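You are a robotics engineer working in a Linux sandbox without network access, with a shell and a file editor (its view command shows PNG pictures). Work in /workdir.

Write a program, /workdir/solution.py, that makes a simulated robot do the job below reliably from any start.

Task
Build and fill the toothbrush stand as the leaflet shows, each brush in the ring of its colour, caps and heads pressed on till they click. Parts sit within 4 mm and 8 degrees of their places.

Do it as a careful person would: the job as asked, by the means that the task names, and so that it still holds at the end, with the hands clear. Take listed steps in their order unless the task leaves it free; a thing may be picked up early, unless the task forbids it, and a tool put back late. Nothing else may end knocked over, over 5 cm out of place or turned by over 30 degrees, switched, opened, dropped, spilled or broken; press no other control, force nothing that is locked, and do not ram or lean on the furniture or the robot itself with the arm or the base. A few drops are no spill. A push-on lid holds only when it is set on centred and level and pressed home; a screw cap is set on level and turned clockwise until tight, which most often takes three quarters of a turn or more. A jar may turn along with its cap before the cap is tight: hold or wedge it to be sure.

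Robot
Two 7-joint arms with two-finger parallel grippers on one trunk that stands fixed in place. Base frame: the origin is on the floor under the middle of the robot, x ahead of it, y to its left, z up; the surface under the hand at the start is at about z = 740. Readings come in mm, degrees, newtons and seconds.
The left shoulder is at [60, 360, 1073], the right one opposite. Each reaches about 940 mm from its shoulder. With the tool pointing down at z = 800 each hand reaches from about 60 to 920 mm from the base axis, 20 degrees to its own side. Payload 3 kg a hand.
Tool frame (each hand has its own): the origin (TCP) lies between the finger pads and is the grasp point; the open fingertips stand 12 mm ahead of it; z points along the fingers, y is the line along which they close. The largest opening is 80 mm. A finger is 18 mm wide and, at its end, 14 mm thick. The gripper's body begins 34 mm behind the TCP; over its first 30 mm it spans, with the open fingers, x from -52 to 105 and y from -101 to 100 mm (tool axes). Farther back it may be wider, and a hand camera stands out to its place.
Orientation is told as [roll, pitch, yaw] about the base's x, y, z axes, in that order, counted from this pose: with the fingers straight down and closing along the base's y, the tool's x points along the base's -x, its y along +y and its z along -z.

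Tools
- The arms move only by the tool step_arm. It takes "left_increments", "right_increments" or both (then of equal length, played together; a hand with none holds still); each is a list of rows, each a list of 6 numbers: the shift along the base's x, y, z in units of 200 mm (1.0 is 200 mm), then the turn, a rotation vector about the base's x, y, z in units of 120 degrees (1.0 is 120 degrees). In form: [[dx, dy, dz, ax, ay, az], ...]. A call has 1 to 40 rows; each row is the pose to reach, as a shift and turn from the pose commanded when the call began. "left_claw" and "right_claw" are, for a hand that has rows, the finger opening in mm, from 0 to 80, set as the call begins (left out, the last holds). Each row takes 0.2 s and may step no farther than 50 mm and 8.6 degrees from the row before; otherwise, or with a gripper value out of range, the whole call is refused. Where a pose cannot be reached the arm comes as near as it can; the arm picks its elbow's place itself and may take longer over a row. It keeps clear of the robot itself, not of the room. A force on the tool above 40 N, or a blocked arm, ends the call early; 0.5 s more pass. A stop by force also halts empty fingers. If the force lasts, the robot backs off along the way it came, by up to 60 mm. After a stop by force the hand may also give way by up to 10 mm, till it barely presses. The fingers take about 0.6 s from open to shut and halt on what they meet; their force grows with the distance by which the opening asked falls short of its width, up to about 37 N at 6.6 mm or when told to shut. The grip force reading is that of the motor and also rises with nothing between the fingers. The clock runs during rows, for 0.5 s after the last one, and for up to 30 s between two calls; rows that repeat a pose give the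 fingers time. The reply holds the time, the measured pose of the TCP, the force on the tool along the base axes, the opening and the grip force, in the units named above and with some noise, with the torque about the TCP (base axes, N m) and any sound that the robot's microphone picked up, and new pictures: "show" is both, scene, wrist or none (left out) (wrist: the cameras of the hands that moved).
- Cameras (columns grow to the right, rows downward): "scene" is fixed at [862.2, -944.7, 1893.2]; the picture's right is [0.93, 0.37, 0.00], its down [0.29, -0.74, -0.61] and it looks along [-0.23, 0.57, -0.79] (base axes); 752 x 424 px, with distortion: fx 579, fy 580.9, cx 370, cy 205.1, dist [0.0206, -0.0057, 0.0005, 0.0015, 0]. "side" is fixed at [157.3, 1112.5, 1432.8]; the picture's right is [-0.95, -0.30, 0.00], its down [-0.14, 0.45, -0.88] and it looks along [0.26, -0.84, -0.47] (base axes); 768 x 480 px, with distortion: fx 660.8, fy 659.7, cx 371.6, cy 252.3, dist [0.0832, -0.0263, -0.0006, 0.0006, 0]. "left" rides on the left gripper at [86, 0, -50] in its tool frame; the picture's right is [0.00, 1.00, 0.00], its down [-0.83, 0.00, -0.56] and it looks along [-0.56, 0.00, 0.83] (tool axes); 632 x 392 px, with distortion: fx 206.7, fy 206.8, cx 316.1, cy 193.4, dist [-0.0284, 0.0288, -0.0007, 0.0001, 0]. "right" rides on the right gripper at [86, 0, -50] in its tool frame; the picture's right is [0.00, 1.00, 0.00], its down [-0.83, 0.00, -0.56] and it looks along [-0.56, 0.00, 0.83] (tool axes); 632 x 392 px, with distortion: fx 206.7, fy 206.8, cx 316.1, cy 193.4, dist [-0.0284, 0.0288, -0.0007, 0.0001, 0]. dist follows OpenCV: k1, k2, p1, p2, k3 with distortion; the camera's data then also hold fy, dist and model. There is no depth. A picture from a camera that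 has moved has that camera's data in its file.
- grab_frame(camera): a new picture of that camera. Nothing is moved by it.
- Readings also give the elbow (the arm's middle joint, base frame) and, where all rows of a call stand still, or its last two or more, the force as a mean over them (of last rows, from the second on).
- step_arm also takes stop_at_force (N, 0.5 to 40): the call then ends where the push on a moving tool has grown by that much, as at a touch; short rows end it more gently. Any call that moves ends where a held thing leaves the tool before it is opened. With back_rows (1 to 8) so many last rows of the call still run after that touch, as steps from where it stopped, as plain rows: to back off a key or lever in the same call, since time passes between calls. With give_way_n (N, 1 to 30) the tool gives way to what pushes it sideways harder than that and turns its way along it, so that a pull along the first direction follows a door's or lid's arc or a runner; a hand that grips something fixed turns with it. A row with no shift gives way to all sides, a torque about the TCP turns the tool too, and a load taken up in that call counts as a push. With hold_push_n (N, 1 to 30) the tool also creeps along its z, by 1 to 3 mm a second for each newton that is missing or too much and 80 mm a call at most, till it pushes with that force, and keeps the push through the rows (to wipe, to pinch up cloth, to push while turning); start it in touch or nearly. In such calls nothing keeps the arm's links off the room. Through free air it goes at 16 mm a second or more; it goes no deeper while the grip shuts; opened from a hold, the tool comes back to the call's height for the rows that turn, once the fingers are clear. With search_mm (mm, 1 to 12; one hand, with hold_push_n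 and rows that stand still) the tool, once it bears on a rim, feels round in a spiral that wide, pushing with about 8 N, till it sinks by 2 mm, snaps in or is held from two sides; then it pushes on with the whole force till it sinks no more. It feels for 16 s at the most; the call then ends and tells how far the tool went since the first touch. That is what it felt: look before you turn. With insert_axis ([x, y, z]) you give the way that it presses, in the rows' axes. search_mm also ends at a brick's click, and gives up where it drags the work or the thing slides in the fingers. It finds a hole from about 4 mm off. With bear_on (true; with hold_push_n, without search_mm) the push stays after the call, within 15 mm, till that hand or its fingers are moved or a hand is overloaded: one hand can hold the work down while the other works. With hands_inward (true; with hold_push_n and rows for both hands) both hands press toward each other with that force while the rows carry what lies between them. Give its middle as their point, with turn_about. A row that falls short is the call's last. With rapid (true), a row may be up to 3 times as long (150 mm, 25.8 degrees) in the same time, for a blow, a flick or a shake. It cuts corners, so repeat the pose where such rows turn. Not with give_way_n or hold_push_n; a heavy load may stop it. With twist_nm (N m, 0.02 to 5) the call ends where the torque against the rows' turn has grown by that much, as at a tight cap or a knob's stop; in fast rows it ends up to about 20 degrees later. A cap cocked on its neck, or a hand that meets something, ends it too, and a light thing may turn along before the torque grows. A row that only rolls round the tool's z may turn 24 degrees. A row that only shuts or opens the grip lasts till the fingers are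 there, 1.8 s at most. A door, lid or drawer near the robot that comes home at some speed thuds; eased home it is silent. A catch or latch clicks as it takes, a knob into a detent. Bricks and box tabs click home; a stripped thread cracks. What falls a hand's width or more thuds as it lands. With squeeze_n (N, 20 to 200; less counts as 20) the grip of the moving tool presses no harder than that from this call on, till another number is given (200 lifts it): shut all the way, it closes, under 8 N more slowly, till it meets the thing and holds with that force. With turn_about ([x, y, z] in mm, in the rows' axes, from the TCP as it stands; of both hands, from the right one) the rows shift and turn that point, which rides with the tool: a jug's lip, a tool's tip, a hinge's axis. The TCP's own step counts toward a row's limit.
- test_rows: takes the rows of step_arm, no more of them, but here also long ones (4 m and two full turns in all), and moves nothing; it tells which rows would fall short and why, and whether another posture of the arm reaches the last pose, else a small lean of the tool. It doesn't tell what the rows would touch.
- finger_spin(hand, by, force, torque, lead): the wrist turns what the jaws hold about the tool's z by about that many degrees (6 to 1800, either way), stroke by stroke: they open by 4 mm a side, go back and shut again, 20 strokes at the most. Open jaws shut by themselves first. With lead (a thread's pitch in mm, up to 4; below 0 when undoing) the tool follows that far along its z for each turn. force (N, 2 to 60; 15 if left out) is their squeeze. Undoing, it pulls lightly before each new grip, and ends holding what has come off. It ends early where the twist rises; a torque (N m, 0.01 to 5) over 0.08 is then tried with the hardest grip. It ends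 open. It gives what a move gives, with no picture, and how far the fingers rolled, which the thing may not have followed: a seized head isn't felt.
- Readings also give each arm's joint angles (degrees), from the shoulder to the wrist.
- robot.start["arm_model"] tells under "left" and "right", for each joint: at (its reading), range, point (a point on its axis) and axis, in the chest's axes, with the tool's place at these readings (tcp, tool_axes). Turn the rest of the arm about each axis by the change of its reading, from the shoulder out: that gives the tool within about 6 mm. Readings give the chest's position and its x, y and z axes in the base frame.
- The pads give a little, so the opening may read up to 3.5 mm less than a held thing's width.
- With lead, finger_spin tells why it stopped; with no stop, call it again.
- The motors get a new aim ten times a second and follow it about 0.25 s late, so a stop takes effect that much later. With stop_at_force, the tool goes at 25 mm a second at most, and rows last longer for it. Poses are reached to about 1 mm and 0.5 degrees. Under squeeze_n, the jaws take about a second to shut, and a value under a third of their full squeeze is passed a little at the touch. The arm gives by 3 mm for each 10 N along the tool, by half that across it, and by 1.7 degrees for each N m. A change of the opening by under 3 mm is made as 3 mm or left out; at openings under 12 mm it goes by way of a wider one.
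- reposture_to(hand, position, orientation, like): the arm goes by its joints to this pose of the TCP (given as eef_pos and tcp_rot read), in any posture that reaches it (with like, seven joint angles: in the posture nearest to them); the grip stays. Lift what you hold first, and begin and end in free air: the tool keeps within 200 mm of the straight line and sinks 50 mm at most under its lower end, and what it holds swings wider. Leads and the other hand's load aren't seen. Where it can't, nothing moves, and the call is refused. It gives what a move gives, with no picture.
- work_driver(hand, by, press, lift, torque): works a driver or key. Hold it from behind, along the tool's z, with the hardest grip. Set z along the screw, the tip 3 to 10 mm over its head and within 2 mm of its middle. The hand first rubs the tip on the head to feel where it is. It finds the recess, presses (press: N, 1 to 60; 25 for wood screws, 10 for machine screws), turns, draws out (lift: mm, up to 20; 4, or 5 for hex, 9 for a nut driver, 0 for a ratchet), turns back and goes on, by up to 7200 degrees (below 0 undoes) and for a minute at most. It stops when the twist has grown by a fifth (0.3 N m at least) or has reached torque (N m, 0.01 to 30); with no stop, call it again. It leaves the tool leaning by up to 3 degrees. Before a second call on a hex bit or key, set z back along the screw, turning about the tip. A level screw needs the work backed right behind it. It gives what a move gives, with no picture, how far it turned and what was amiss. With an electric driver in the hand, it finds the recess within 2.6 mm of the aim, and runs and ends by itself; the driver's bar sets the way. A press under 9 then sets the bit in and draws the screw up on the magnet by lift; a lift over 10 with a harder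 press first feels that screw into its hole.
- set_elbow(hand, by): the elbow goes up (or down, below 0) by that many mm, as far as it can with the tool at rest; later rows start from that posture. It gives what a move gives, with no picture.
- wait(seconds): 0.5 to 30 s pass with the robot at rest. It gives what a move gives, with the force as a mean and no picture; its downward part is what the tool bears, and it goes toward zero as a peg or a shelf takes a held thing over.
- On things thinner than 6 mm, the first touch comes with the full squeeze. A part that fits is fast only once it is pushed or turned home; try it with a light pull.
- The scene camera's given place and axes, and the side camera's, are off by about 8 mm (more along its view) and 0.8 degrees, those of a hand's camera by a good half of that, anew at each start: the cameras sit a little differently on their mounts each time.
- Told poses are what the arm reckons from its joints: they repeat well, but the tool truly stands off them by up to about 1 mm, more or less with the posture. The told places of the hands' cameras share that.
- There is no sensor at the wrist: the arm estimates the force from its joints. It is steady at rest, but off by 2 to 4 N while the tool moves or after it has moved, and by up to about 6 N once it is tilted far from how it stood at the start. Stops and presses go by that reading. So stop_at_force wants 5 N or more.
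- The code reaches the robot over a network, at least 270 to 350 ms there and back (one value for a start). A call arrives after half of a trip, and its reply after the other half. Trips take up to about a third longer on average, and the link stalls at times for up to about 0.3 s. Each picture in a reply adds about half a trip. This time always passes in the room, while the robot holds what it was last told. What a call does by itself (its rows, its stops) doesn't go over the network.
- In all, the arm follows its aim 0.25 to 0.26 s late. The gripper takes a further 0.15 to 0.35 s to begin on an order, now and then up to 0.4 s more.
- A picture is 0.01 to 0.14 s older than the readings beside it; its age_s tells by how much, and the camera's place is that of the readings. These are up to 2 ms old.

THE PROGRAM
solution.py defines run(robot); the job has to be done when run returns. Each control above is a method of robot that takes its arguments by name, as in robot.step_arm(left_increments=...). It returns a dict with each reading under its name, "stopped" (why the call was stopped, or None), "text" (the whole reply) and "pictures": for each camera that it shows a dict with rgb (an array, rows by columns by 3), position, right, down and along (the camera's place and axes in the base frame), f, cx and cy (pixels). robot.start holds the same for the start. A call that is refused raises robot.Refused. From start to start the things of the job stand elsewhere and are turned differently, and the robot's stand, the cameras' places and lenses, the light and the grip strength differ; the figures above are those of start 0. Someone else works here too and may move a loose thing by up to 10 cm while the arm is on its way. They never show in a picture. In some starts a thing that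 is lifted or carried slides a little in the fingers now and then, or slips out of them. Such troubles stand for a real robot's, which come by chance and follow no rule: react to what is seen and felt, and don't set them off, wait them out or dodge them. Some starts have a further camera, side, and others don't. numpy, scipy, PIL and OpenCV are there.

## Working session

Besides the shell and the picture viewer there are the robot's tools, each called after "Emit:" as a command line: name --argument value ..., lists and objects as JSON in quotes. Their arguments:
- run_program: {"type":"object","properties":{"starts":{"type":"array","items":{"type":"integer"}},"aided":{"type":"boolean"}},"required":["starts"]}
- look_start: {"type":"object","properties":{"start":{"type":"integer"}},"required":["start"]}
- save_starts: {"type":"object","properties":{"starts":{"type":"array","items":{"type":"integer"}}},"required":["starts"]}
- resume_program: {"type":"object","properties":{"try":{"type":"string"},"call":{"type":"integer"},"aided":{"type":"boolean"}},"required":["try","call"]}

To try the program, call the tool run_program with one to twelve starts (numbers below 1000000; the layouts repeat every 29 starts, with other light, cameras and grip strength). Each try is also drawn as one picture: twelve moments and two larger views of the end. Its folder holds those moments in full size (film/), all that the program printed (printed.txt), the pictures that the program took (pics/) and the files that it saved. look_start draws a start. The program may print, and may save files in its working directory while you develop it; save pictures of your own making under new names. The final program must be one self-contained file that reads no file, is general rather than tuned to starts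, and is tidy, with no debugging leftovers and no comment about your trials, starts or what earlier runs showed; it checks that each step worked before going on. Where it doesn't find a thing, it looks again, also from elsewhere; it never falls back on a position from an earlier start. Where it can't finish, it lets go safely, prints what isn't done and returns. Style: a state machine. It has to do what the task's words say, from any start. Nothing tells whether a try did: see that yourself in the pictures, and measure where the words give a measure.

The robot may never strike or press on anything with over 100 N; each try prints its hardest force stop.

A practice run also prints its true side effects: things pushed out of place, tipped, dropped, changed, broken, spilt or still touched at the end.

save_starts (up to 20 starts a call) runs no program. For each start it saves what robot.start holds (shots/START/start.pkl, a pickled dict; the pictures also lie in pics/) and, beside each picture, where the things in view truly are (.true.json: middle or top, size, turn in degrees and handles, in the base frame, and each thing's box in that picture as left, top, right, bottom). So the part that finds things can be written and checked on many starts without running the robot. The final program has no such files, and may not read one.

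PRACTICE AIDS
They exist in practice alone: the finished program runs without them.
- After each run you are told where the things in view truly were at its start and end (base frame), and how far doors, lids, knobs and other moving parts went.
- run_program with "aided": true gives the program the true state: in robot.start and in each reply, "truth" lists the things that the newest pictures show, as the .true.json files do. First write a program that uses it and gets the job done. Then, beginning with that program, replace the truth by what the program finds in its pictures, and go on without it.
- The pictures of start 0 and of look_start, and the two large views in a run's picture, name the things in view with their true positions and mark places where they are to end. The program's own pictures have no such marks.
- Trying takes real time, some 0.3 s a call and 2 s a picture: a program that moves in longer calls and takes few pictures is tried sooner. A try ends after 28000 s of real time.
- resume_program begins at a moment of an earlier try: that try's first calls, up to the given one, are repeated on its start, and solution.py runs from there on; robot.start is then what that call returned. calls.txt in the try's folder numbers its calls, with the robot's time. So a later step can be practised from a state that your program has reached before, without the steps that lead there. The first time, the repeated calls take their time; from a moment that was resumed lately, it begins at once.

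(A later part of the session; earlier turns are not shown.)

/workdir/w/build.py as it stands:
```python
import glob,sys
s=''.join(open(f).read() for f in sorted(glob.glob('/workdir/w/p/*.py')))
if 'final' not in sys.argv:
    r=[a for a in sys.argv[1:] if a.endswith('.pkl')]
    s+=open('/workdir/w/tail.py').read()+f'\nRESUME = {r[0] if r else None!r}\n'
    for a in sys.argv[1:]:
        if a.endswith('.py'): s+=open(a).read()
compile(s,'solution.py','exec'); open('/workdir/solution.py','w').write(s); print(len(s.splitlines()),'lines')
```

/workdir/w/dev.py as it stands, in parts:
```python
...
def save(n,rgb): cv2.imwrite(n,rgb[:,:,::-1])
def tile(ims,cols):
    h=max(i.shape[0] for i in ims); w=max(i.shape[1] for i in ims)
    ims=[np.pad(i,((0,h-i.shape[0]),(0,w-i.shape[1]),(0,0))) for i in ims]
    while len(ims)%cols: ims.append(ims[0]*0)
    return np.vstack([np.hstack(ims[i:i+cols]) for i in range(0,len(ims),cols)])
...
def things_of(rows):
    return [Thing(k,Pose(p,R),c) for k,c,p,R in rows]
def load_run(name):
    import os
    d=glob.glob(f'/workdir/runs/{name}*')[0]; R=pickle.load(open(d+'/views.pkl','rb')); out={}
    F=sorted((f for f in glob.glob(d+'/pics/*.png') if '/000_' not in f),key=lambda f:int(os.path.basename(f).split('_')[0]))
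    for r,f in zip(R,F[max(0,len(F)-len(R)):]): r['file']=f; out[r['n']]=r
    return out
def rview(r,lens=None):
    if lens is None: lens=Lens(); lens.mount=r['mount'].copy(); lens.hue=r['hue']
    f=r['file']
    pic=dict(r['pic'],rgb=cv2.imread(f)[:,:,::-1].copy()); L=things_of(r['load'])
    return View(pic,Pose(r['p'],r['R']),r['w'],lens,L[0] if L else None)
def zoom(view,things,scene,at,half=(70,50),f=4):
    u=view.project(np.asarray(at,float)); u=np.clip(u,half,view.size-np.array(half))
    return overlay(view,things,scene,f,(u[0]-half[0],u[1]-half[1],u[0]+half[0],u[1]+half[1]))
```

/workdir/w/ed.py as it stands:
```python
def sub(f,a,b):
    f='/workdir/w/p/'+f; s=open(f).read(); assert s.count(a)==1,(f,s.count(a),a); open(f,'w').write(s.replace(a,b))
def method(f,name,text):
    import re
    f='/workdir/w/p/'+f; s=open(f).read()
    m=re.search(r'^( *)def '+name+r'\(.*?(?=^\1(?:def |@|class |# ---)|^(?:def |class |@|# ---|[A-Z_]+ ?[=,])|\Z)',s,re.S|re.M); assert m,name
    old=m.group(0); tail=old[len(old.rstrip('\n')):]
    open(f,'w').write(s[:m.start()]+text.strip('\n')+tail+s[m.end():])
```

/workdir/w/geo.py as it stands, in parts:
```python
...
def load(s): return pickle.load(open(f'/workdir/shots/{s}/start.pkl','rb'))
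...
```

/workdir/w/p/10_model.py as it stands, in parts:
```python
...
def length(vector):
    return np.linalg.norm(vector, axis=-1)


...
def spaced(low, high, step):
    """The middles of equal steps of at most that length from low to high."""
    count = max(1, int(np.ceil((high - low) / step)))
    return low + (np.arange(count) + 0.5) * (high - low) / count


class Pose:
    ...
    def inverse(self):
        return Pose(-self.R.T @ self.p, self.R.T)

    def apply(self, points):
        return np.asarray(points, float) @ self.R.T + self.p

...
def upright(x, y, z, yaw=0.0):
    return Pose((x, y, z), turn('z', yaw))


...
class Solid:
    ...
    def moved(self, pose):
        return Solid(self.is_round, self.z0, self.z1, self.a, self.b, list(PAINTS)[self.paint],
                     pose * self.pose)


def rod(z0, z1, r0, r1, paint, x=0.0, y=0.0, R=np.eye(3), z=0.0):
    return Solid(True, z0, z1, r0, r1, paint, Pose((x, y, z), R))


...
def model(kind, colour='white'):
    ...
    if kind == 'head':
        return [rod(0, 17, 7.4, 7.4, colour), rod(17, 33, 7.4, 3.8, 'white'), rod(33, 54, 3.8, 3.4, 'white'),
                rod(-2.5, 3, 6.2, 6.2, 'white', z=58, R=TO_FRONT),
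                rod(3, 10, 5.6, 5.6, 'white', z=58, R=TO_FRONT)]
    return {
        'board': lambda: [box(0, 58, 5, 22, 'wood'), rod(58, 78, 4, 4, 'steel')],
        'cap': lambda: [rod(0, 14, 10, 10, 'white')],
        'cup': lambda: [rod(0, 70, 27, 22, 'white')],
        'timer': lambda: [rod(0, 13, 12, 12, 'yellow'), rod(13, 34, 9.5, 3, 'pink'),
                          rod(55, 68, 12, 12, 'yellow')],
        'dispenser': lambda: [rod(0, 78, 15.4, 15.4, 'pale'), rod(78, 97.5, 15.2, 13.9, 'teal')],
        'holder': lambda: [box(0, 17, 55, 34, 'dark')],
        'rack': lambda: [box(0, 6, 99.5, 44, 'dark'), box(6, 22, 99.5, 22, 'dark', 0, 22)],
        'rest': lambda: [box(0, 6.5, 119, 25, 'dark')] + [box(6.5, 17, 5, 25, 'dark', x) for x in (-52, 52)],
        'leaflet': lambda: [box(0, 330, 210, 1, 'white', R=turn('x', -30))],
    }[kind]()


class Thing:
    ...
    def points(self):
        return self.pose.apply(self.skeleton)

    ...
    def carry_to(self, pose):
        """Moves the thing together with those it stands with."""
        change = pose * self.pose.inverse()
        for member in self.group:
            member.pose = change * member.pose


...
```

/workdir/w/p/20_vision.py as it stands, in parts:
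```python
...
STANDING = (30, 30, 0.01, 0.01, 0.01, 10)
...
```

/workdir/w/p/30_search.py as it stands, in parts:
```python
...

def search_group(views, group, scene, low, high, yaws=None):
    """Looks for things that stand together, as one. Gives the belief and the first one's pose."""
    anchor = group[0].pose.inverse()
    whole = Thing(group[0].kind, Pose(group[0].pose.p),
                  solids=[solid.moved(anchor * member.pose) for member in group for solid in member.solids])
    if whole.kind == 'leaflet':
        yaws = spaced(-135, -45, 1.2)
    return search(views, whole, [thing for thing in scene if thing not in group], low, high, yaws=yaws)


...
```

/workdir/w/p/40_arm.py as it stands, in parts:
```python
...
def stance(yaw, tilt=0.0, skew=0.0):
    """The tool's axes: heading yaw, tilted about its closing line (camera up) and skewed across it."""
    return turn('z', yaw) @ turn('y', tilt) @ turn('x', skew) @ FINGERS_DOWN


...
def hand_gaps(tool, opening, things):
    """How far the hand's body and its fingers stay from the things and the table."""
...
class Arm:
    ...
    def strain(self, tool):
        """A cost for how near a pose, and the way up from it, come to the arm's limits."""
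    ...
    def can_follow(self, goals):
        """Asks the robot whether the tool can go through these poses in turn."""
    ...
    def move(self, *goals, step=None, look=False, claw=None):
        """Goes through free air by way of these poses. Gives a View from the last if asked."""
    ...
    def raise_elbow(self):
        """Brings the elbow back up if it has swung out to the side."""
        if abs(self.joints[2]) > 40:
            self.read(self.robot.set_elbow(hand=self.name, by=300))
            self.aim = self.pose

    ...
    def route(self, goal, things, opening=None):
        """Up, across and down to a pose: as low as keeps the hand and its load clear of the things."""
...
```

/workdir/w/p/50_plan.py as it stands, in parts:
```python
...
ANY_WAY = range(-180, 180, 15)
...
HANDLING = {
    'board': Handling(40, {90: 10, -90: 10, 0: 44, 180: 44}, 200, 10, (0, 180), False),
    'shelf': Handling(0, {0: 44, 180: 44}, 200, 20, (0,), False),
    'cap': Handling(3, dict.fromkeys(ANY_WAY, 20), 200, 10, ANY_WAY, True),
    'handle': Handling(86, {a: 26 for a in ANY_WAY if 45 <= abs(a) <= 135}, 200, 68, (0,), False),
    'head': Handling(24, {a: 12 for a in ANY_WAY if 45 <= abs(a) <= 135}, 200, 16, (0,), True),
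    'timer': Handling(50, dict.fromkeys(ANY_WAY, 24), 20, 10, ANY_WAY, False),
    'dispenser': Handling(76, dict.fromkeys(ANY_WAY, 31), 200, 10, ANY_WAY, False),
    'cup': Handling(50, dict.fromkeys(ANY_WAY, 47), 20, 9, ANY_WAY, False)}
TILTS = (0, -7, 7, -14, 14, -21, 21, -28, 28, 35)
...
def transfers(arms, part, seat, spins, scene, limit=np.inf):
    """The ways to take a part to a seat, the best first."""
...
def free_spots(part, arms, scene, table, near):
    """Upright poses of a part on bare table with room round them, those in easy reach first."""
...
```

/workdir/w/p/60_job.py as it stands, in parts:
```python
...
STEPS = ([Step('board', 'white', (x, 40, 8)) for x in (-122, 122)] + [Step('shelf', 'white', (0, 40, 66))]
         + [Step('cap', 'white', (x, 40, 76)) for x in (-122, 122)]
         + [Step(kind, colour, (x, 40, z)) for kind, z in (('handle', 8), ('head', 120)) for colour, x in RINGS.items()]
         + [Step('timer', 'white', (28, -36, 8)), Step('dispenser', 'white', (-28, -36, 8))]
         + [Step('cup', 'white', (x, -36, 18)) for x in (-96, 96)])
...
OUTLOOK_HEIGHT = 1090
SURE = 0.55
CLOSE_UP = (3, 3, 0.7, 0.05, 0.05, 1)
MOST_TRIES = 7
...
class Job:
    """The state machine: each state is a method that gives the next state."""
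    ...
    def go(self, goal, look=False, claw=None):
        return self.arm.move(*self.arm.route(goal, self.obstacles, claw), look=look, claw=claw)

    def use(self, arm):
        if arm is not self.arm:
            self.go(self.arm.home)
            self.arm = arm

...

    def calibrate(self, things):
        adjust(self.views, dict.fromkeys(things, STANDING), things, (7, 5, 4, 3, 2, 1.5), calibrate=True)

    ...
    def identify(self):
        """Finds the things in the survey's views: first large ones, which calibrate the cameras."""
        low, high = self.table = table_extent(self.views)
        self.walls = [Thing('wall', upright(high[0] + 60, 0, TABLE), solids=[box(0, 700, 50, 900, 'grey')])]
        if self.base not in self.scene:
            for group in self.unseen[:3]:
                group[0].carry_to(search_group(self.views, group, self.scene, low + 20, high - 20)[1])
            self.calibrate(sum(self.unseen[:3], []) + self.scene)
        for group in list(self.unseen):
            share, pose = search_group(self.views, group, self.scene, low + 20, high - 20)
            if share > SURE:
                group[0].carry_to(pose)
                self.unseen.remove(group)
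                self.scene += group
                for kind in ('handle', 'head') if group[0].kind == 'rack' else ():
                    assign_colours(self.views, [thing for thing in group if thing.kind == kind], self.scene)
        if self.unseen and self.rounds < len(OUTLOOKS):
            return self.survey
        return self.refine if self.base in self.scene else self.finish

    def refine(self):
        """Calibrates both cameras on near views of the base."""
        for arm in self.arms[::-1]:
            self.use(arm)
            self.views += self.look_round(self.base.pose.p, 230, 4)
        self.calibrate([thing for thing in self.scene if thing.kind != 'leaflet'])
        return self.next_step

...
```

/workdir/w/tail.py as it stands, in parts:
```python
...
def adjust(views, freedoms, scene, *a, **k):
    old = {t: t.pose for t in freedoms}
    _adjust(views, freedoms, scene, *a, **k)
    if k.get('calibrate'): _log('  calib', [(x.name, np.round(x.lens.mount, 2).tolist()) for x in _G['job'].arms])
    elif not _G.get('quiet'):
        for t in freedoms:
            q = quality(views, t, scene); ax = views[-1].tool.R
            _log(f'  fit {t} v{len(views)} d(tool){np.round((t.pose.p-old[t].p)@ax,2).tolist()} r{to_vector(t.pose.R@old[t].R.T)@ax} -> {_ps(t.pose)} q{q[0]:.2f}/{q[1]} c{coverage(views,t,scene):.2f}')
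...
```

```bash
cd /workdir/runs; awk '/== approach.*head., .green/,/== next_step/' 011_start101/log.txt | cut -c1-170; tail -12 011_start101/log.txt | cut -c1-330; echo; awk '/== approach.*timer/{n++} n==1' 011_start102/log.txt | cut -c1-260; awk '/== approach.*cap., .white., 122/{n++} n==1' 011_start103/log.txt | cut -c1-170
```

```text
== approach #209 ('head', 'green', -26.0) green head right cost 1.8 spin 0 spot None
   #210 t522 r n14 [ 594.  -401.6  884.6] h-41/7 e[-0.3  0.2 -0. ] 0.3 F[-1.7, 0.6, 0.2] w31.7 q3:-19    LOOK
  fit green head v1 d(tool)[-0.43, 0.51, -0.1] r[ 0.  -0.  -0.1] -> [ 594.9 -401.7  746. ] y-85.9 l0.0 q0.77/119 c0.83
   #211 t523 r n3 [ 595.1 -401.9  834.3] h-41/7 e[ 0.2 -0.2 -0.3] 0.2 F[-2.8, 0.0, -1.3] w31.7 q3:-19    LOOK
  fit green head v1 d(tool)[-0.21, 0.07, 0.11] r[-0.  -0.   0.1] -> [ 595.1 -401.8  745.9] y-86.0 l0.0 q0.74/127 c0.80
  fit green head v2 d(tool)[0.02, -0.01, 0.03] r[ 0. -0. -0.] -> [ 595.1 -401.8  745.9] y-86.0 l0.0 q0.79/245 c0.81
== grasp #211 ('head', 'green', -26.0) 
   #212 t525 r n1 [ 595.1 -401.8  828.6] h-41/7 e[0.  0.  0.3] 0.1 F[-0.7, 0.0, 0.2] w31.7 q3:-19    
   #213 t528 r n13 [ 594.8 -401.7  783. ] h-41/7 e[-0.3  0.1 -0.3] 0.1 F[-0.8, 1.9, 1.4] w31.7 q3:-16 {'stop_at_force': 10}   
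   #214 t529 r n1 [ 594.8 -401.5  783.2] h-41/7 e[0.  0.2 0.2] 0.1 F[-0.6, 2.2, 1.3] w31.7 q3:-16    LOOK
  fit green head v1 d(tool)[-0.66, 0.1, 0.15] r[ 0.  -0.  -0.1] -> [ 595.6 -402.2  745.7] y-85.9 l0.0 q0.58/138 c0.41
  fit green head v3 d(tool)[0.84, -0.08, -0.68] r[ 0. -0.  0.] -> [ 595.  -401.7  746.4] y-85.9 l0.0 q0.70/385 c0.62
   #215 t531 r n2 [ 594.9 -401.6  783.1] h-41/7 e[ 0.1 -0.1 -0.1] 0.5 F[-1.0, 1.5, -0.7] w8.9 q3:-16 {'squeeze_n': 200}   LOOK
  fit green head v1 d(tool)[-0.03, 0.13, -0.0] r[ 0.1 -0.   0.1] -> [ 595.1 -401.6  746.4] y-86.0 l0.1 q0.48/73 c0.23
== carry #215 ('head', 'green', -26.0) 
   #216 t536 r n21 [550.5  21.7 952.6] h-50/7 e[ 0.1  0.1 -0.1] 0.3 F[0.8, 0.4, -1.7] w8.9 q3:-8    LOOK
== align #216 ('head', 'green', -26.0) 
  fit green head v1 d(tool)[-1.91, 0.01, 0.47] r[-0. -3. -0.] -> [552.1  20.1 915.2] y-94.6 l3.3 q0.66/83 c0.39
  fit base v1 d(tool)[0.21, 0.09, -0.08] r[-0.  0.  0.] -> [509.3  -1.5 740.1] y-94.6 l0.0 q0.95/367 c0.99
  fit shelf v1 d(tool)[-0.3, 0.59, -0.14] r[-0.   0.   0.3] -> [549.8  -4.6 806.2] y-94.5 l0.0 q0.68/245 c0.97
  fit green handle v1 d(tool)[0.09, 0.27, -0.01] r[ 0.1 -0.   0. ] -> [550.7  22.1 748.1] y-94.7 l0.1 q0.80/209 c0.89
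   #217 t538 r n3 [550.4  21.9 920.3] h-50/10 e[-0.3 -0.3 -0.3] 0.2 F[0.2, 0.1, 0.1] w8.9 q3:-7    LOOK
  fit green head v1 d(tool)[0.14, 0.0, -0.32] r[-0.   0.2 -0. ] -> [550.5  22.  883.2] y-94.8 l0.2 q0.62/77 c0.42
  fit base v2 d(tool)[-0.09, -0.16, -0.08] r[-0.  0. -0.] -> [509.2  -1.6 740.2] y-94.6 l0.0 q0.95/734 c0.99
  fit shelf v2 d(tool)[-0.07, -0.01, 0.23] r[-0.  0.  0.] -> [549.8  -4.8 806. ] y-94.5 l0.0 q0.68/484 c0.96
  fit green handle v2 d(tool)[0.08, 0.03, -0.02] r[-0. -0. -0.] -> [550.6  22.  748.2] y-94.7 l0.1 q0.80/397 c0.90
== insert #217 ('head', 'green', -26.0) target [550.7  22.2 860.2] y-94.6 l0.0
   #218 t541 r n6 [551.1  22.4 916.5] h-50/10 e[0.6 0.3 0.8] 0.2 F[-1.6, -0.3, -0.9] w8.9 q3:-7    
   #219 t543 r n6 [550.7  22.5 915.1] h-49/10 e[-0.1  0.3 -0.6] 0.3 F[-1.3, 1.8, -0.1] w8.9 q3:-7    
   #220 t545 r n6 [550.3  22.5 915.8] h-50/11 e[-0.3  0.2  0.1] 0.4 F[-0.6, 1.5, 1.1] w8.9 q3:-6    
   #221 t547 r n6 [551.   21.7 915.7] h-50/10 e[ 0.5 -0.7  0. ] 0.2 F[-1.9, 0.2, 1.4] w8.9 q3:-7    
   #222 t549 r n6 [550.7  21.9 916.2] h-49/10 e[-0.1  0.   0.5] 0.3 F[-1.3, -1.1, 0.9] w8.9 q3:-6    
== lower #222 ('head', 'green', -26.0) height 18.5 err(tool) [ -0.3  -0.  -18.5] heard 
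   #223 t553 r n22 [550.7  21.7 902.8] h-49/10 e[ 0.  -0.2 12.1] 0.1 F[-0.6, -0.8, -1.2] w8.9 q3:-6 {'stop_at_force': 8}  17 (right hand): the force on the tool changed b
== press #223 ('head', 'green', -26.0) height 5.1 err(tool) [-0.5 -0.2 -5.1] heard 
   #224 t558 r n20 [553.1  23.  897.4] h-49/10 e[ 2.4  1.3 13.7] 0.5 F[-1.8, -1.4, 23.9] w8.6 q3:-6 {'stop_at_force': 26} snap  
== release #224 ('head', 'green', -26.0) height -0.3 err(tool) [-1.   2.8  0.3] heard snap
   #225 t559 r n1 [552.4  23.4 897.7] h-49/11 e[ -3.1  -0.9 -13.4] 0.7 F[-1.3, -2.8, 0.5] w8.9 q3:-6    
   #226 t560 r n2 [552.4  23.5 897.6] h-49/11 e[ 0.   0.1 -0.1] 0.1 F[-1.8, -2.0, -0.5] w31.7 q3:-6 {'squeeze_n': 200}   
== verify #226 ('head', 'green', -26.0) 
   #227 t562 r n5 [552.9  23.  946.7] h-49/11 e[ 0.5 -0.5 -0.1] 0.1 F[-1.7, -0.3, -3.4] w31.7 q3:-6    LOOK
   #228 t564 r n4 [552.2  24.  988.7] h-49/11 e[-0.2  0.5 -0.1] 0.1 F[-1.2, -1.4, -4.6] w31.7 q3:-7    LOOK
  fit green head v2 d(tool)[-0.44, 0.01, -0.94] r[-0.3 -1.1  0.1] -> [551.1  21.7 861.1] y-94.7 l1.1 q0.67/231 c0.87
== next_step #228 ('head', 'green', -26.0) 
   #256 t632 r n19 [545.  -81.8 897.9] h-49/7 e[ 0.9 -0.1 14.1] 0.3 F[0.1, -1.8, 0.3] w8.9 q3:-9 {'stop_at_force': 26} snap 19 (right hand): the force on the tool changed by as much as 
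== release #256 ('head', 'orange', 78.0) height 0.1 err(tool) [-1.3  1.2 -0.1] heard snap
   #257 t634 r n2 [543.9 -82.  898. ] h-49/7 e[-1.1 -0.2  0.1] 0.0 F[0.6, 0.6, -1.8] w31.7 q3:-9 {'squeeze_n': 200}   
== verify #257 ('head', 'orange', 78.0) 
   #258 t635 r n5 [543.7 -81.7 946.4] h-49/7 e[-0.2  0.3 -0.4] 0.0 F[-0.9, -1.7, -2.2] w31.7 q3:-10    LOOK
   #259 t637 r n4 [543.1 -82.  988.9] h-49/7 e[-0.8  0.   0.1] 0.1 F[-0.4, 0.3, -1.7] w31.7 q3:-10    LOOK
  fit orange head v2 d(tool)[-0.23, -0.35, -0.44] r[-0.7 -2.1 -0.2] -> [543.4 -82.3 860.6] y-94.6 l2.2 q0.74/233 c0.81
== next_step #259 ('head', 'orange', 78.0) 
== plan #259 ('timer', 'white', 28) 
== skip #259 ('timer', 'white', 28) 
== finish #259 ('timer', 'white', 28) 
   #260 t641 r n16 [ 360.5 -680.  1089.4] h-20/0 e[ 0.5  0.  -0.6] 0.3 F[-1.8, -0.2, -0.8] w31.7 q3:-50    

== approach #271 ('timer', 'white', 28) timer right cost 2.7 spin 75 spot None
   #272 t689 r n10 [ 618.9 -392.   882.7] h5/14 e[ 0.1 -0.   0.3] 0.4 F[-0.2, -0.3, -0.5] w43.8 q3:15    LOOK
  fit timer v1 d(tool)[-1.43, 1.19, 0.92] r[ 0. -0. -0.] -> [ 620.3 -390.6  739.5] y-9.2 l0.0 q0.61/150 c0.75
   #273 t691 r n3 [ 620.8 -391.2  831.4] h6/14 e[ 0.5 -0.6 -0.5] 0.3 F[-1.2, 0.1, -0.1] w43.8 q3:12    LOOK
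  fit timer v1 d(tool)[-1.46, -0.4, 1.3] r[-0. -0. -0.] -> [ 622.  -390.8  738.5] y-9.2 l0.0 q0.59/148 c0.84
  fit timer v2 d(tool)[0.88, 0.16, -0.48] r[-0. -0.  0.] -> [ 621.  -390.8  738.8] y-9.2 l0.0 q0.57/298 c0.82
== grasp #273 ('timer', 'white', 28) 
   #274 t692 r n1 [ 621.2 -390.   826. ] h6/14 e[0.2 0.8 0.6] 0.3 F[-0.2, -0.3, -0.7] w43.8 q3:11    
   #275 t694 r n7 [ 620.5 -390.3  802.5] h6/14 e[-0.5  0.5 -0.5] 0.3 F[-0.1, -0.2, -0.6] w43.8 q3:9 {'stop_at_force': 10}   
   #276 t695 r n1 [ 620.4 -390.5  802.5] h5/14 e[-0.1 -0.2  0. ] 0.1 F[0.0, -0.6, -0.5] w43.8 q3:9    LOOK
  fit timer v1 d(tool)[-3.06, -0.26, -0.12] r[-0.  0.  0.] -> [ 624.  -390.8  739.7] y-9.2 l0.0 q0.48/146 c0.81
  fit timer v3 d(tool)[1.84, 0.19, -1.19] r[ 0. -0. -0.] -> [ 621.9 -390.8  740.4] y-9.2 l0.0 q0.42/448 c0.81
   #277 t698 r n2 [ 620.4 -390.4  802.5] h5/14 e[0.  0.1 0. ] 0.0 F[0.0, -0.3, -0.6] w22.7 q3:9 {'squeeze_n': 20}   LOOK
  fit timer v1 d(tool)[-0.03, -0.02, -0.0] r[ 0.  -0.  -0.1] -> [ 621.9 -390.8  740.4] y-9.2 l0.1 q0.38/111 c0.81
== carry #277 ('timer', 'white', 28) 
   #278 t702 r n14 [ 663.4 -155.8  860.2] h5/14 e[-0.2 -0.1  0.1] 0.5 F[-1.4, -0.7, 0.4] w22.7 q3:6    LOOK
== align #278 ('timer', 'white', 28) 
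  fit timer v1 d(tool)[2.02, 0.0, 0.01] r[ 0.   1.9 -0. ] -> [ 663.1 -156.5  797.6] y-9.7 l1.8 q0.53/129 c0.76
  fit base v1 d(tool)[0.44, 0.57, -0.16] r[-0.   0.  -0.1] -> [ 698.1 -124.6  740. ] y-85.1 l0.0 q0.89/389 c0.94
  fit shelf v1 d(tool)[-0.12, -0.23, -0.09] r[-0. -0.  0.] -> [ 737.3 -120.2  806.2] y-84.9 l0.0 q0.87/229 c0.93
   #279 t704 r n3 [ 663.4 -155.9  827.8] h4/14 e[ 0.3 -0.7  0.6] 0.4 F[-1.4, -0.8, -0.7] w22.7 q3:5    LOOK
  fit timer v1 d(tool)[1.8, 0.01, 0.11] r[-0.   1.7  0. ] -> [ 663.3 -156.   765.1] y-10.2 l1.6 q0.47/129 c0.76
  fit base v2 d(tool)[-0.04, 0.04, -0.02] r[-0.   0.1 -0. ] -> [ 698.1 -124.5  740.1] y-85.0 l0.1 q0.90/748 c0.93
  fit shelf v2 d(tool)[0.1, -0.03, -0.09] r[-0.  -0.  -0.1] -> [ 737.3 -120.2  806.2] y-84.8 l0.1 q0.91/370 c0.94
== insert #279 ('timer', 'white', 28) target [ 664.7 -155.5  748.1] y-10.0 l0.1
   #280 t706 r n6 [ 663.8 -155.3  822.1] h4/14 e[ 0.6 -0.1 -0.1] 0.3 F[-0.1, -1.0, -0.9] w22.7 q3:4    
   #281 t708 r n6 [ 663.5 -155.2  822.1] h4/14 e[-0.1  0.2 -0.1] 0.3 F[-0.5, -0.2, 0.1] w22.7 q3:4    
   #282 t710 r n6 [ 662.9 -154.9  821.6] h4/14 e[-0.5  0.4 -0.6] 0.5 F[-0.4, -0.4, -0.2] w22.7 q3:5    
   #283 t712 r n6 [ 662.9 -155.5  822.6] h5/14 e[ 0.  -0.6  0.4] 0.4 F[0.4, -0.2, -1.2] w22.7 q3:4    
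== lower #283 ('timer', 'white', 28) height 12.4 err(tool) [  0.3  -0.4 -12.4] heard 
   #284 t714 r n17 [ 663.7 -155.5  820.6] h5/14 e[ 0.8  0.  17.4] 0.1 F[-0.3, 0.0, 0.5] w22.7 q3:4 {'stop_at_force': 8}  7 (right hand): the force on the tool changed by as much as  
== missed #284 ('timer', 'white', 28) height 10.4 err(tool) [ -0.4  -0.5 -10.4] heard 
   #285 t732 r n3 [ 665.3 -155.   818.2] h5/14 e[ 1.6  0.5 -2.4] 0.4 F[0.1, -0.8, 8.4] w22.7 q3:4 {'hold_push_n': 10, 'search_mm': 3, 'insert_axis': [0, 0, -1]}   
== lower #285 ('timer', 'white', 28) height 8.0 err(tool) [-2.3  0.2 -8. ] heard 
   #286 t734 r n13 [ 667.4 -155.1  817.8] h5/14 e[ 2.1 -0.1 14.6] 0.2 F[-1.4, -0.4, 0.4] w22.7 q3:4 {'stop_at_force': 8}  7 (right hand): the force on the tool changed by as much as  
== missed #286 ('timer', 'white', 28) height 7.6 err(tool) [-4.6 -0.1 -7.6] heard 
   #287 t735 r n3 [ 667.  -155.6  854.1] h5/14 e[-0.4 -0.5 -1.1] 0.1 F[-1.1, 0.0, -1.7] w22.7 q3:6    LOOK
== align #287 ('timer', 'white', 28) 
  fit timer v1 d(tool)[4.42, 0.02, -2.5] r[-0.   4.2  0. ] -> [ 664.  -156.3  793.3] y-9.6 l3.9 q0.33/128 c0.79
  fit base v1 d(tool)[-0.32, 0.02, 0.15] r[-0.  0.  0.] -> [ 698.5 -124.5  740. ] y-85.0 l0.1 q0.90/388 c0.94
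  fit shelf v1 d(tool)[-0.14, 0.12, 0.05] r[ 0. -0.  0.] -> [ 737.8 -120.1  806.1] y-84.8 l0.1 q0.85/215 c0.93
   #288 t737 r n2 [ 664.2 -154.5  827. ] h4/18 e[0.2 0.7 1.1] 0.2 F[-0.1, 0.1, -0.5] w22.7 q3:0    LOOK
  fit timer v1 d(tool)[6.61, 0.01, -2.39] r[-0.   6.6  0. ] -> [ 658.3 -155.2  766.4] y-10.2 l6.7 q0.48/117 c0.75
  fit base v2 d(tool)[0.22, 0.02, -0.19] r[-0.  0.  0.] -> [ 698.2 -124.5  740.1] y-85.1 l0.1 q0.89/738 c0.92
  fit shelf v2 d(tool)[-0.05, -0.05, 0.0] r[-0.  -0.  -0.1] -> [ 737.6 -120.1  806.2] y-84.7 l0.1 q0.90/366 c0.92
== insert #288 ('timer', 'white', 28) target [ 664.8 -155.5  748.1] y-10.1 l0.1
   #289 t739 r n6 [ 663.9 -155.2  821. ] h5/25 e[ 0.2  0.  -0. ] 0.3 F[-0.7, -0.9, 0.0] w22.7 q3:-9    
== lower #289 ('timer', 'white', 28) height 12.0 err(tool) [ -0.    0.1 -12. ] heard 
   #290 t743 r n16 [ 664.8 -154.9  809.7] h5/25 e[0.9 0.3 7.7] 0.2 F[2.1, -0.5, 0.3] w22.7 q3:-10 {'stop_at_force': 8}  15 (right hand): the force on the tool changed by as much as 
== release #290 ('timer', 'white', 28) height 0.7 err(tool) [-1.1  0.3 -0.7] heard 
   #291 t745 r n2 [ 663.7 -155.   809.5] h5/25 e[-1.1 -0.1 -0.2] 0.0 F[0.5, -0.8, -0.1] w43.8 q3:-10 {'squeeze_n': 200}   
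== verify #291 ('timer', 'white', 28) 
   #292 t746 r n3 [ 663.7 -155.4  838.7] h5/25 e[ 0.  -0.4  0.1] 0.0 F[0.1, -0.1, 0.0] w43.8 q3:-8    LOOK
   #293 t748 r n4 [ 663.9 -155.   879.9] h5/25 e[ 0.2  0.  -0.7] 0.0 F[1.1, -1.0, -1.2] w43.8 q3:-5    LOOK
  fit timer v2 d(tool)[-3.36, 1.11, 2.79] r[-0.  -2.1  0. ] -> [ 668.9 -154.   747. ] y-10.1 l2.1 q0.51/245 c0.84
== plan #293 ('timer', 'white', 28) 
== approach #95 ('cap', 'white', 122) cap right cost 7.0 spin -75 spot None
   #96 t245 r n22 [391.3 141.4 828.3] h108/14 e[-0.2  0.3 -0.1] 0.2 F[1.0, 0.1, 0.6] w40.0 q3:30    LOOK
  fit cap v1 d(tool)[-0.26, 0.3, 0.25] r[ 0.  0. -0.] -> [391.1 141.2 739.7] y2.9 l0.0 q0.87/41 c0.74
   #97 t246 r n3 [391.1 139.9 778.2] h108/14 e[-0.  -1.3  0.1] 0.3 F[0.7, 1.1, 1.2] w40.0 q3:27    LOOK
  fit cap v1 d(tool)[-0.01, -0.08, 0.5] r[-0.  0. -0.] -> [391.2 141.1 739.2] y2.9 l0.0 q0.80/41 c0.65
  fit cap v2 d(tool)[-0.62, 0.04, 0.45] r[-0.  0.  0.] -> [391.1 141.5 738.6] y2.9 l0.0 q0.86/82 c0.71
== grasp #97 ('cap', 'white', 122) 
   #98 t248 r n1 [390.6 142.5 772.8] h108/14 e[-0.5  1.   0.6] 0.5 F[0.9, 0.8, -0.7] w40.0 q3:27    
   #99 t250 r n5 [391.5 141.4 754.9] h108/14 e[ 0.4 -0.1 -0.9] 0.4 F[-0.1, 0.3, 0.5] w40.0 q3:26 {'stop_at_force': 10}   
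   #100 t250 r n1 [391.5 141.6 755.3] h108/14 e[0.  0.2 0.4] 0.1 F[-0.3, 0.4, 0.2] w40.0 q3:26    LOOK
  fit cap v1 d(tool)[0.0, 0.0, 0.0] r[0. 0. 0.] -> [391.1 141.5 738.6] y2.9 l0.0 q0.00/0 c0.00
   #101 t252 r n2 [391.1 139.1 818. ] h108/14 e[ 0.  -0.8 -0.2] 0.4 F[-0.3, 1.6, -0.9] w40.0 q3:31    
== find #101 ('cap', 'white', 122) 
   #103 t255 r n6 [392.1 133.1 955.3] h100/20 e[-0.5  0.4  0.3] 0.3 F[0.9, 1.8, -0.9] w80.0 q3:34    LOOK
   #105 t258 r n11 [400.  139.  955.4] h160/20 e[0.5 0.5 0.4] 0.5 F[0.2, 0.8, -0.8] w80.0 q3:40    LOOK
   #107 t262 r n11 [397.7 146.9 954.6] h-140/20 e[-0.2 -0.4 -0.4] 0.4 F[0.7, 0.0, -0.8] w80.0 q3:50    LOOK
  search cap 0.97 [391.1 141.4 740. ] y-0.5 l0.0 0.3s
== plan #107 ('cap', 'white', 122) 
   cannot follow right [610.3  50.6 833.2] 26 right hand would fall short: row 7, 8 (row 7: joint 2, 7 at its end (1 is at the shoulder); short by 39.0 mm and 103.0 degre
```

```bash
cd /workdir/w; grep search ../runs/011_start101/log.txt | cut -c1-80 | grep -E 'timer|disp'; cat > v1.py <<'E'
from dev import *
ims=[]
for a in sys.argv[1:]:
    if '_' in a: R=load_run(a); continue
    r=R[int(a)]; v=rview(r); S=things_of(r['scene'])
    at=v.load[0].centre if v.load else v.tool.apply((0,0,30))
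    near=[t for t in S if length(t.centre-at)<t.radius+60]
    im=zoom(v,near+v.load,S,at,(65,60),4); cv2.putText(im,f"{a} {r['state']}",(4,14),0,.5,(255,255,0)); ims.append(im)
save('a.png',tile(ims,3))
E
python3 v1.py 011_start102 273 276 278 011_start101 214 216 217 011_start103 97 100
```

```text
  search dispenser 0.64 [ 360.7 -435.2  740. ] y6.4 l0.0 0.4s
  search timer 0.48 [ 387.2 -253.3  740. ] y0.1 l0.0 0.4s
  search timer 0.52 [ 387.2 -253.2  740. ] y-2.9 l0.0 0.9s
```

View /workdir/w/a.png

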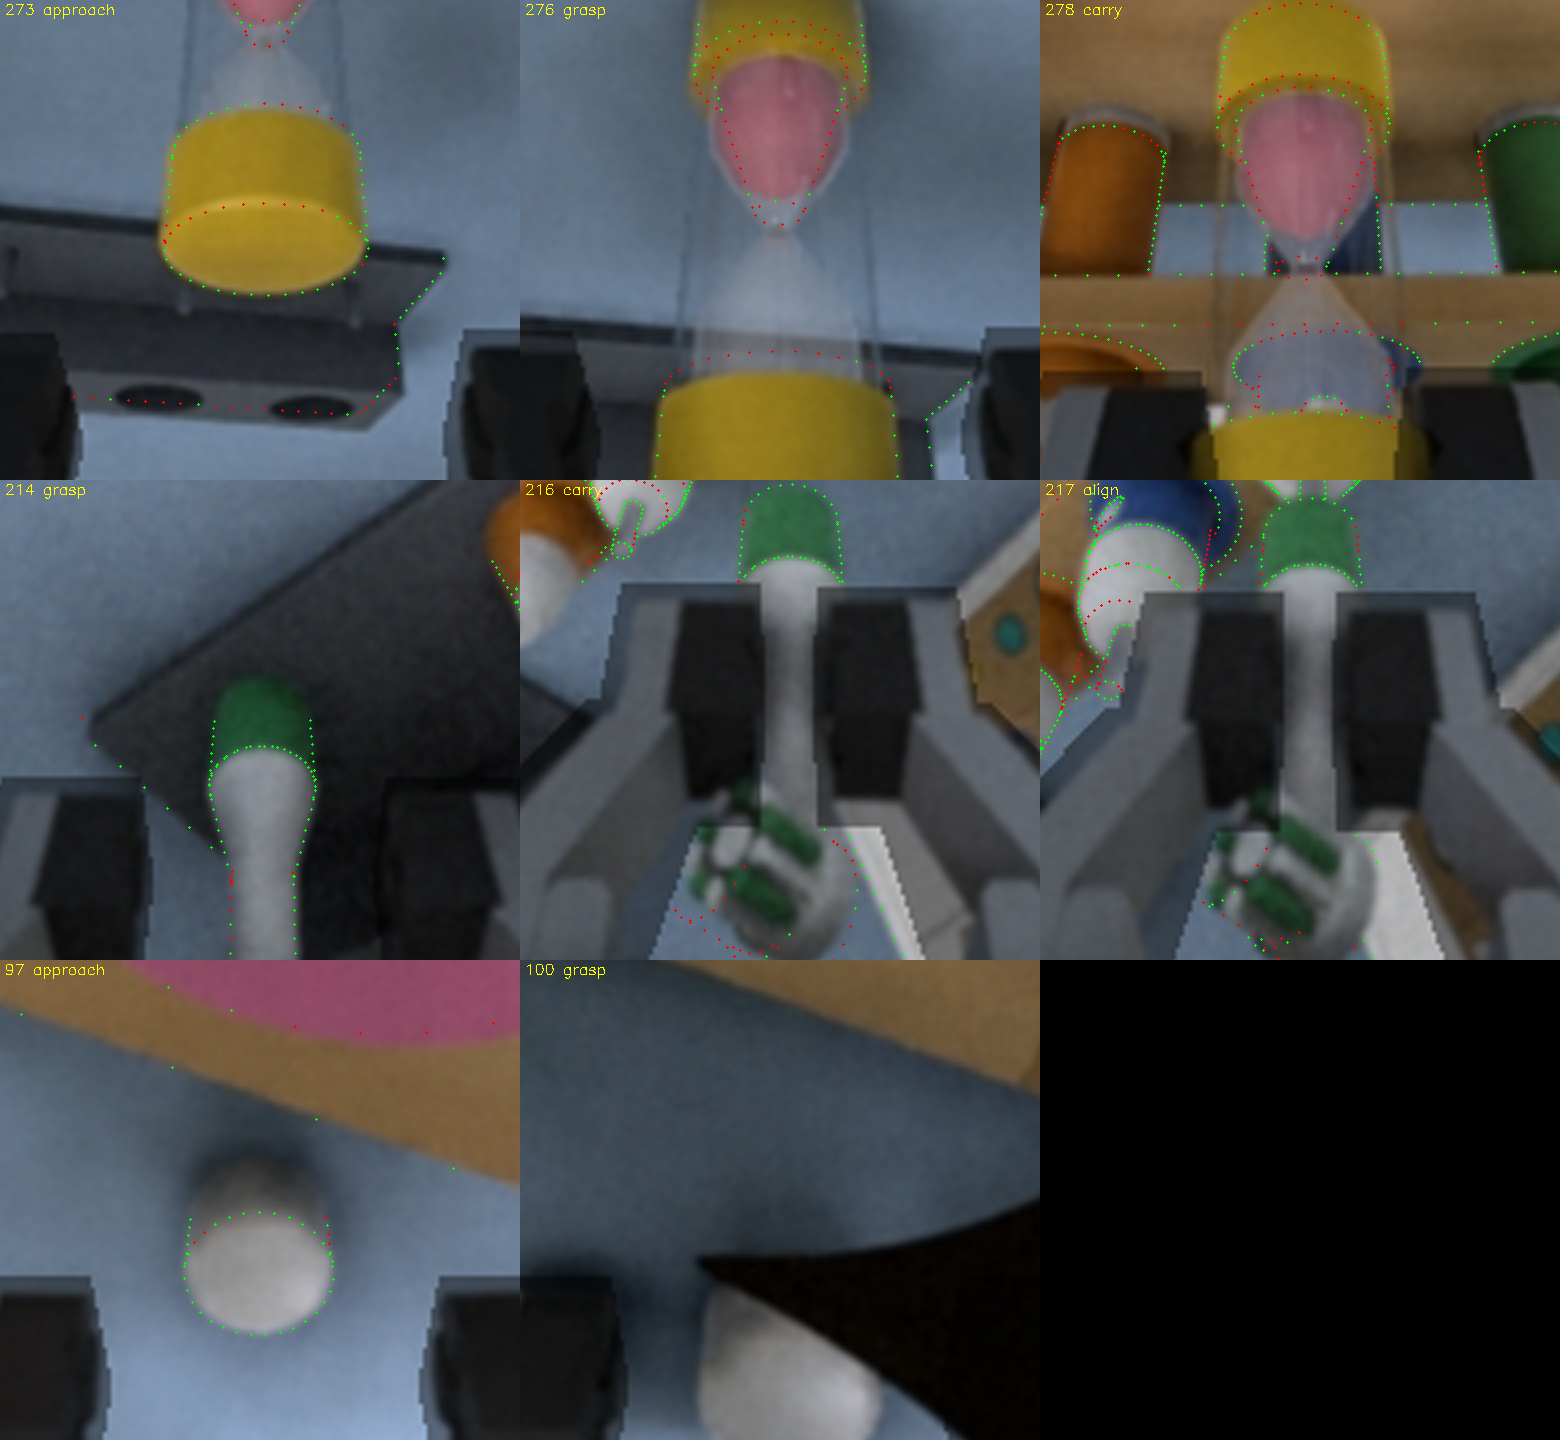

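```bash
cd /workdir/w; python3 - <<'E'
from ed import *
sub('10_model.py',"""[rod(0, 13, 12, 12, 'yellow'), rod(13, 34, 9.5, 3, 'pink'),
                          rod(55, 68, 12, 12, 'yellow')]""","""[rod(0, 11, 12, 12, 'yellow'), rod(11, 22, 9, 8, 'pink'), rod(22, 29, 8, 4, 'pink'),
                          rod(57, 68, 12, 12, 'yellow')]""")
sub('50_plan.py',"dict.fromkeys(ANY_WAY, 24), 20,","dict.fromkeys(ANY_WAY, 24), 200,")
sub('50_plan.py',"dict.fromkeys(ANY_WAY, 47), 20,","dict.fromkeys(ANY_WAY, 47), 25,")
sub('30_search.py','''def search_group(views, group, scene, low, high, yaws=None):
    """Looks for things that stand together, as one. Gives the belief and the first one's pose."""
    anchor = group[0].pose.inverse()
    whole = Thing(group[0].kind, Pose(group[0].pose.p),
                  solids=[solid.moved(anchor * member.pose) for member in group for solid in member.solids])
    if whole.kind == 'leaflet':
        yaws = spaced(-135, -45, 1.2)
''','''def as_one(group):
    """One rigid thing made of things that stand together, in the frame of the first."""
    anchor = group[0].pose.inverse()
    return Thing(group[0].kind, group[0].pose,
                 solids=[solid.moved(anchor * member.pose) for member in group for solid in member.solids])


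def search_group(views, group, scene, low, high):
    """Looks for things that stand together. Gives the belief and the first one's pose."""
    whole = as_one(group)
    whole.pose = Pose(whole.pose.p)
    yaws = spaced(-135, -45, 1.2) if whole.kind == 'leaflet' else None
''')
method('60_job.py','calibrate','''
    def calibrate(self, groups):
        wholes = [as_one(group) for group in groups]
        adjust(self.views, dict.fromkeys(wholes, STANDING), wholes, (7, 5, 4, 3, 2, 1.5), calibrate=True)
        for group, whole in zip(groups, wholes):
            group[0].carry_to(whole.pose)
''')
sub('60_job.py',"self.calibrate(sum(self.unseen[:3], []) + self.scene)","self.calibrate(self.unseen[:3])")
sub('60_job.py',"self.calibrate([thing for thing in self.scene if thing.kind != 'leaflet'])","self.calibrate([thing.group for thing in self.scene if thing is thing.group[0] and thing.kind != 'leaflet'])")
sub('60_job.py',"CLOSE_UP = (3, 3, 0.7, 0.05, 0.05, 1)","CLOSE_UP = (3, 3, 0.7, 0.05, 0.05, 0.3)")
sub('60_job.py',"SURE = 0.55","SURE = 0.45")
E
cat > x_shape.py <<'E'

def _next(self):
    j = self
    if getattr(j, 'cur', None):
        part = j.cur; arm = j.arm; top = part.points[:, 2].max(); _G['state'] = 'orbit ' + part.kind
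        tip = HANDLING[part.kind].tip; n = 0
        for yaw in range(-150, 211, 60):
            hi = Pose((*part.pose.p[:2], top + 60), stance(arm.side * yaw, 0)); lo = Pose((*part.pose.p[:2], 740 + tip + 14), hi.R)
            if arm.strain(lo) > 6 or min(hand_gaps(lo, 80, [t for t in j.obstacles if t is not part])) < (2 if part.kind == 'cap' else 8): continue
            if not arm.can_follow(arm.route(hi, j.obstacles, 80) + [lo]): continue
            j.go(hi, True, 80); arm.move(lo, look=True); arm.move(hi)
    if not j.kinds: return j.finish
    kind = j.kinds.pop(0); part = [t for t in j.scene if t.kind == kind][0]; j.step = [s for s in STEPS if s.kind == kind][0]; j.tries = 0
    arm = j.arms[part.pose.p[1] < 0]; j.use(arm); arm.raise_elbow()
    for place in free_spots(part, [arm], j.obstacles, j.table, np.array([520, arm.side * 330, 740])):
        spot = upright(*place, part.pose.yaw)
        way = next(transfers([arm], part, spot, (0,), j.obstacles, 20), None)
        if way: way.spot = spot; j.way, j.part, j.cur = way, part, part; return j.approach
    j.cur = None; return j.next_step
Job.next_step = Job.plan = _next
Job.kinds = ['timer', 'dispenser', 'cup', 'cap', 'head', 'handle', 'board']
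_track = Job.track
Job.track = lambda s, *a: _track(s, *a) or True
E
python3 build.py x_shape.py
```

```text
1601 lines
```

Emit:
run_program --starts '[101,103]' --aided true

```text
start 101: the program ran to its end; ended at 127 s after 47 calls; force stops 0; side effects: none; picture: runs/012_start101/film.png
truly, at the start (base frame, mm): bamboo base middle [509.0, -2.0, 753.0], turned -95.0 degrees; side board middle [448.0, 316.0, 784.0], turned -91.0 degrees; rinsing cup middle [353.0, -109.0, 775.0], turned -109.0 degrees; side board middle [447.0, 256.0, 784.0], turned -91.0 degrees; rinsing cup middle [359.0, 184.0, 775.0], turned 112.0 degrees; brush shelf middle [603.0, 304.0, 762.0], turned -81.0 degrees; pink brush handle middle [646.0, -354.0, 810.0], turned -92.0 degrees; green brush handle middle [649.0, -254.0, 810.0], turned -92.0 degrees; blue brush handle middle [644.0, -404.0, 810.0], turned -92.0 degrees; orange brush handle middle [647.0, -304.0, 810.0], turned -92.0 degrees; toothpaste dispenser middle [361.0, -436.0, 789.0], turned -74.0 degrees; sand timer middle [388.0, -254.0, 774.0], turned 40.0 degrees; pin cap middle [399.0, 110.0, 747.0], turned -92.0 degrees; pin cap middle [503.0, 389.0, 747.0], turned -61.0 degrees; pink brush head middle [597.0, -302.0, 778.0], turned -92.0 degrees; green brush head middle [594.0, -402.0, 778.0], turned -92.0 degrees
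truly, at the end (base frame, mm): bamboo base middle [509.0, -2.0, 753.0], turned -95.0 degrees; side board middle [448.0, 316.0, 784.0], turned -91.0 degrees; rinsing cup middle [353.0, -109.0, 775.0], turned -109.0 degrees; side board middle [447.0, 256.0, 784.0], turned -91.0 degrees; rinsing cup middle [359.0, 184.0, 775.0], turned 112.0 degrees; brush shelf middle [603.0, 304.0, 762.0], turned -81.0 degrees; pink brush handle middle [646.0, -354.0, 810.0], turned -92.0 degrees; green brush handle middle [649.0, -254.0, 810.0], turned -92.0 degrees; blue brush handle middle [644.0, -404.0, 810.0], turned -92.0 degrees; orange brush handle middle [647.0, -304.0, 810.0], turned -92.0 degrees; toothpaste dispenser middle [361.0, -436.0, 789.0], turned -74.0 degrees; sand timer middle [388.0, -254.0, 774.0], turned 40.0 degrees; pin cap middle [399.0, 110.0, 747.0], turned -92.0 degrees; pin cap middle [503.0, 389.0, 747.0], turned -61.0 degrees; pink brush head middle [597.0, -302.0, 778.0], turned -92.0 degrees; green brush head middle [594.0, -402.0, 778.0], turned -92.0 degrees
Traceback (most recent call last):
  File "solution.py", line 1573, in run
    try: j.run()
         ~~~~~^^
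  File "solution.py", line 1113, in run
    state = state()
  File "solution.py", line 1592, in _next
    arm = j.arms[part.pose.p[1] < 0]; j.use(arm); arm.raise_elbow()
          ~~~~~~^^^^^^^^^^^^^^^^^^^^
TypeError: list indices must be integers or slices, not numpy.bool

| placed 0 calls 47 cpu 17

start 103: the program ran to its end; ended at 93 s after 34 calls; force stops 0; side effects: none; picture: runs/012_start103/film.png
truly, at the start (base frame, mm): bamboo base middle [487.0, 18.0, 753.0], turned -4.0 degrees; side board middle [553.0, 268.0, 784.0], turned -93.0 degrees; rinsing cup middle [697.0, 71.0, 775.0], turned -77.0 degrees; side board middle [550.0, 208.0, 784.0], turned -93.0 degrees; rinsing cup middle [439.0, 277.0, 775.0], turned 24.0 degrees; brush shelf middle [680.0, 361.0, 762.0], turned -99.0 degrees; pink brush handle middle [725.0, -320.0, 810.0], turned -80.0 degrees; green brush handle middle [709.0, -221.0, 810.0], turned -80.0 degrees; blue brush handle middle [734.0, -369.0, 810.0], turned -80.0 degrees; orange brush handle middle [717.0, -270.0, 810.0], turned -80.0 degrees; toothpaste dispenser middle [466.0, -271.0, 789.0], turned -125.0 degrees; sand timer middle [581.0, -120.0, 774.0], turned 156.0 degrees; pin cap middle [391.0, 141.0, 747.0], turned -53.0 degrees; pin cap middle [766.0, 165.0, 747.0], turned -144.0 degrees; pink brush head middle [667.0, -279.0, 778.0], turned -80.0 degrees; green brush head middle [684.0, -377.0, 778.0], turned -80.0 degrees
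truly, at the end (base frame, mm): bamboo base middle [487.0, 18.0, 753.0], turned -4.0 degrees; side board middle [553.0, 268.0, 784.0], turned -93.0 degrees; rinsing cup middle [697.0, 71.0, 775.0], turned -77.0 degrees; side board middle [550.0, 208.0, 784.0], turned -93.0 degrees; rinsing cup middle [439.0, 277.0, 775.0], turned 24.0 degrees; brush shelf middle [680.0, 361.0, 762.0], turned -99.0 degrees; pink brush handle middle [725.0, -320.0, 810.0], turned -80.0 degrees; green brush handle middle [709.0, -221.0, 810.0], turned -80.0 degrees; blue brush handle middle [734.0, -369.0, 810.0], turned -80.0 degrees; orange brush handle middle [717.0, -270.0, 810.0], turned -80.0 degrees; toothpaste dispenser middle [466.0, -271.0, 789.0], turned -125.0 degrees; sand timer middle [581.0, -120.0, 774.0], turned 156.0 degrees; pin cap middle [391.0, 141.0, 747.0], turned -53.0 degrees; pin cap middle [766.0, 165.0, 747.0], turned -144.0 degrees; pink brush head middle [667.0, -279.0, 778.0], turned -80.0 degrees; green brush head middle [684.0, -377.0, 778.0], turned -80.0 degrees
Traceback (most recent call last):
  File "solution.py", line 1573, in run
    try: j.run()
         ~~~~~^^
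  File "solution.py", line 1113, in run
    state = state()
  File "solution.py", line 1592, in _next
    arm = j.arms[part.pose.p[1] < 0]; j.use(arm); arm.raise_elbow()
          ~~~~~~^^^^^^^^^^^^^^^^^^^^
TypeError: list indices must be integers or slices, not numpy.bool

| placed 0 calls 34 cpu 15
```

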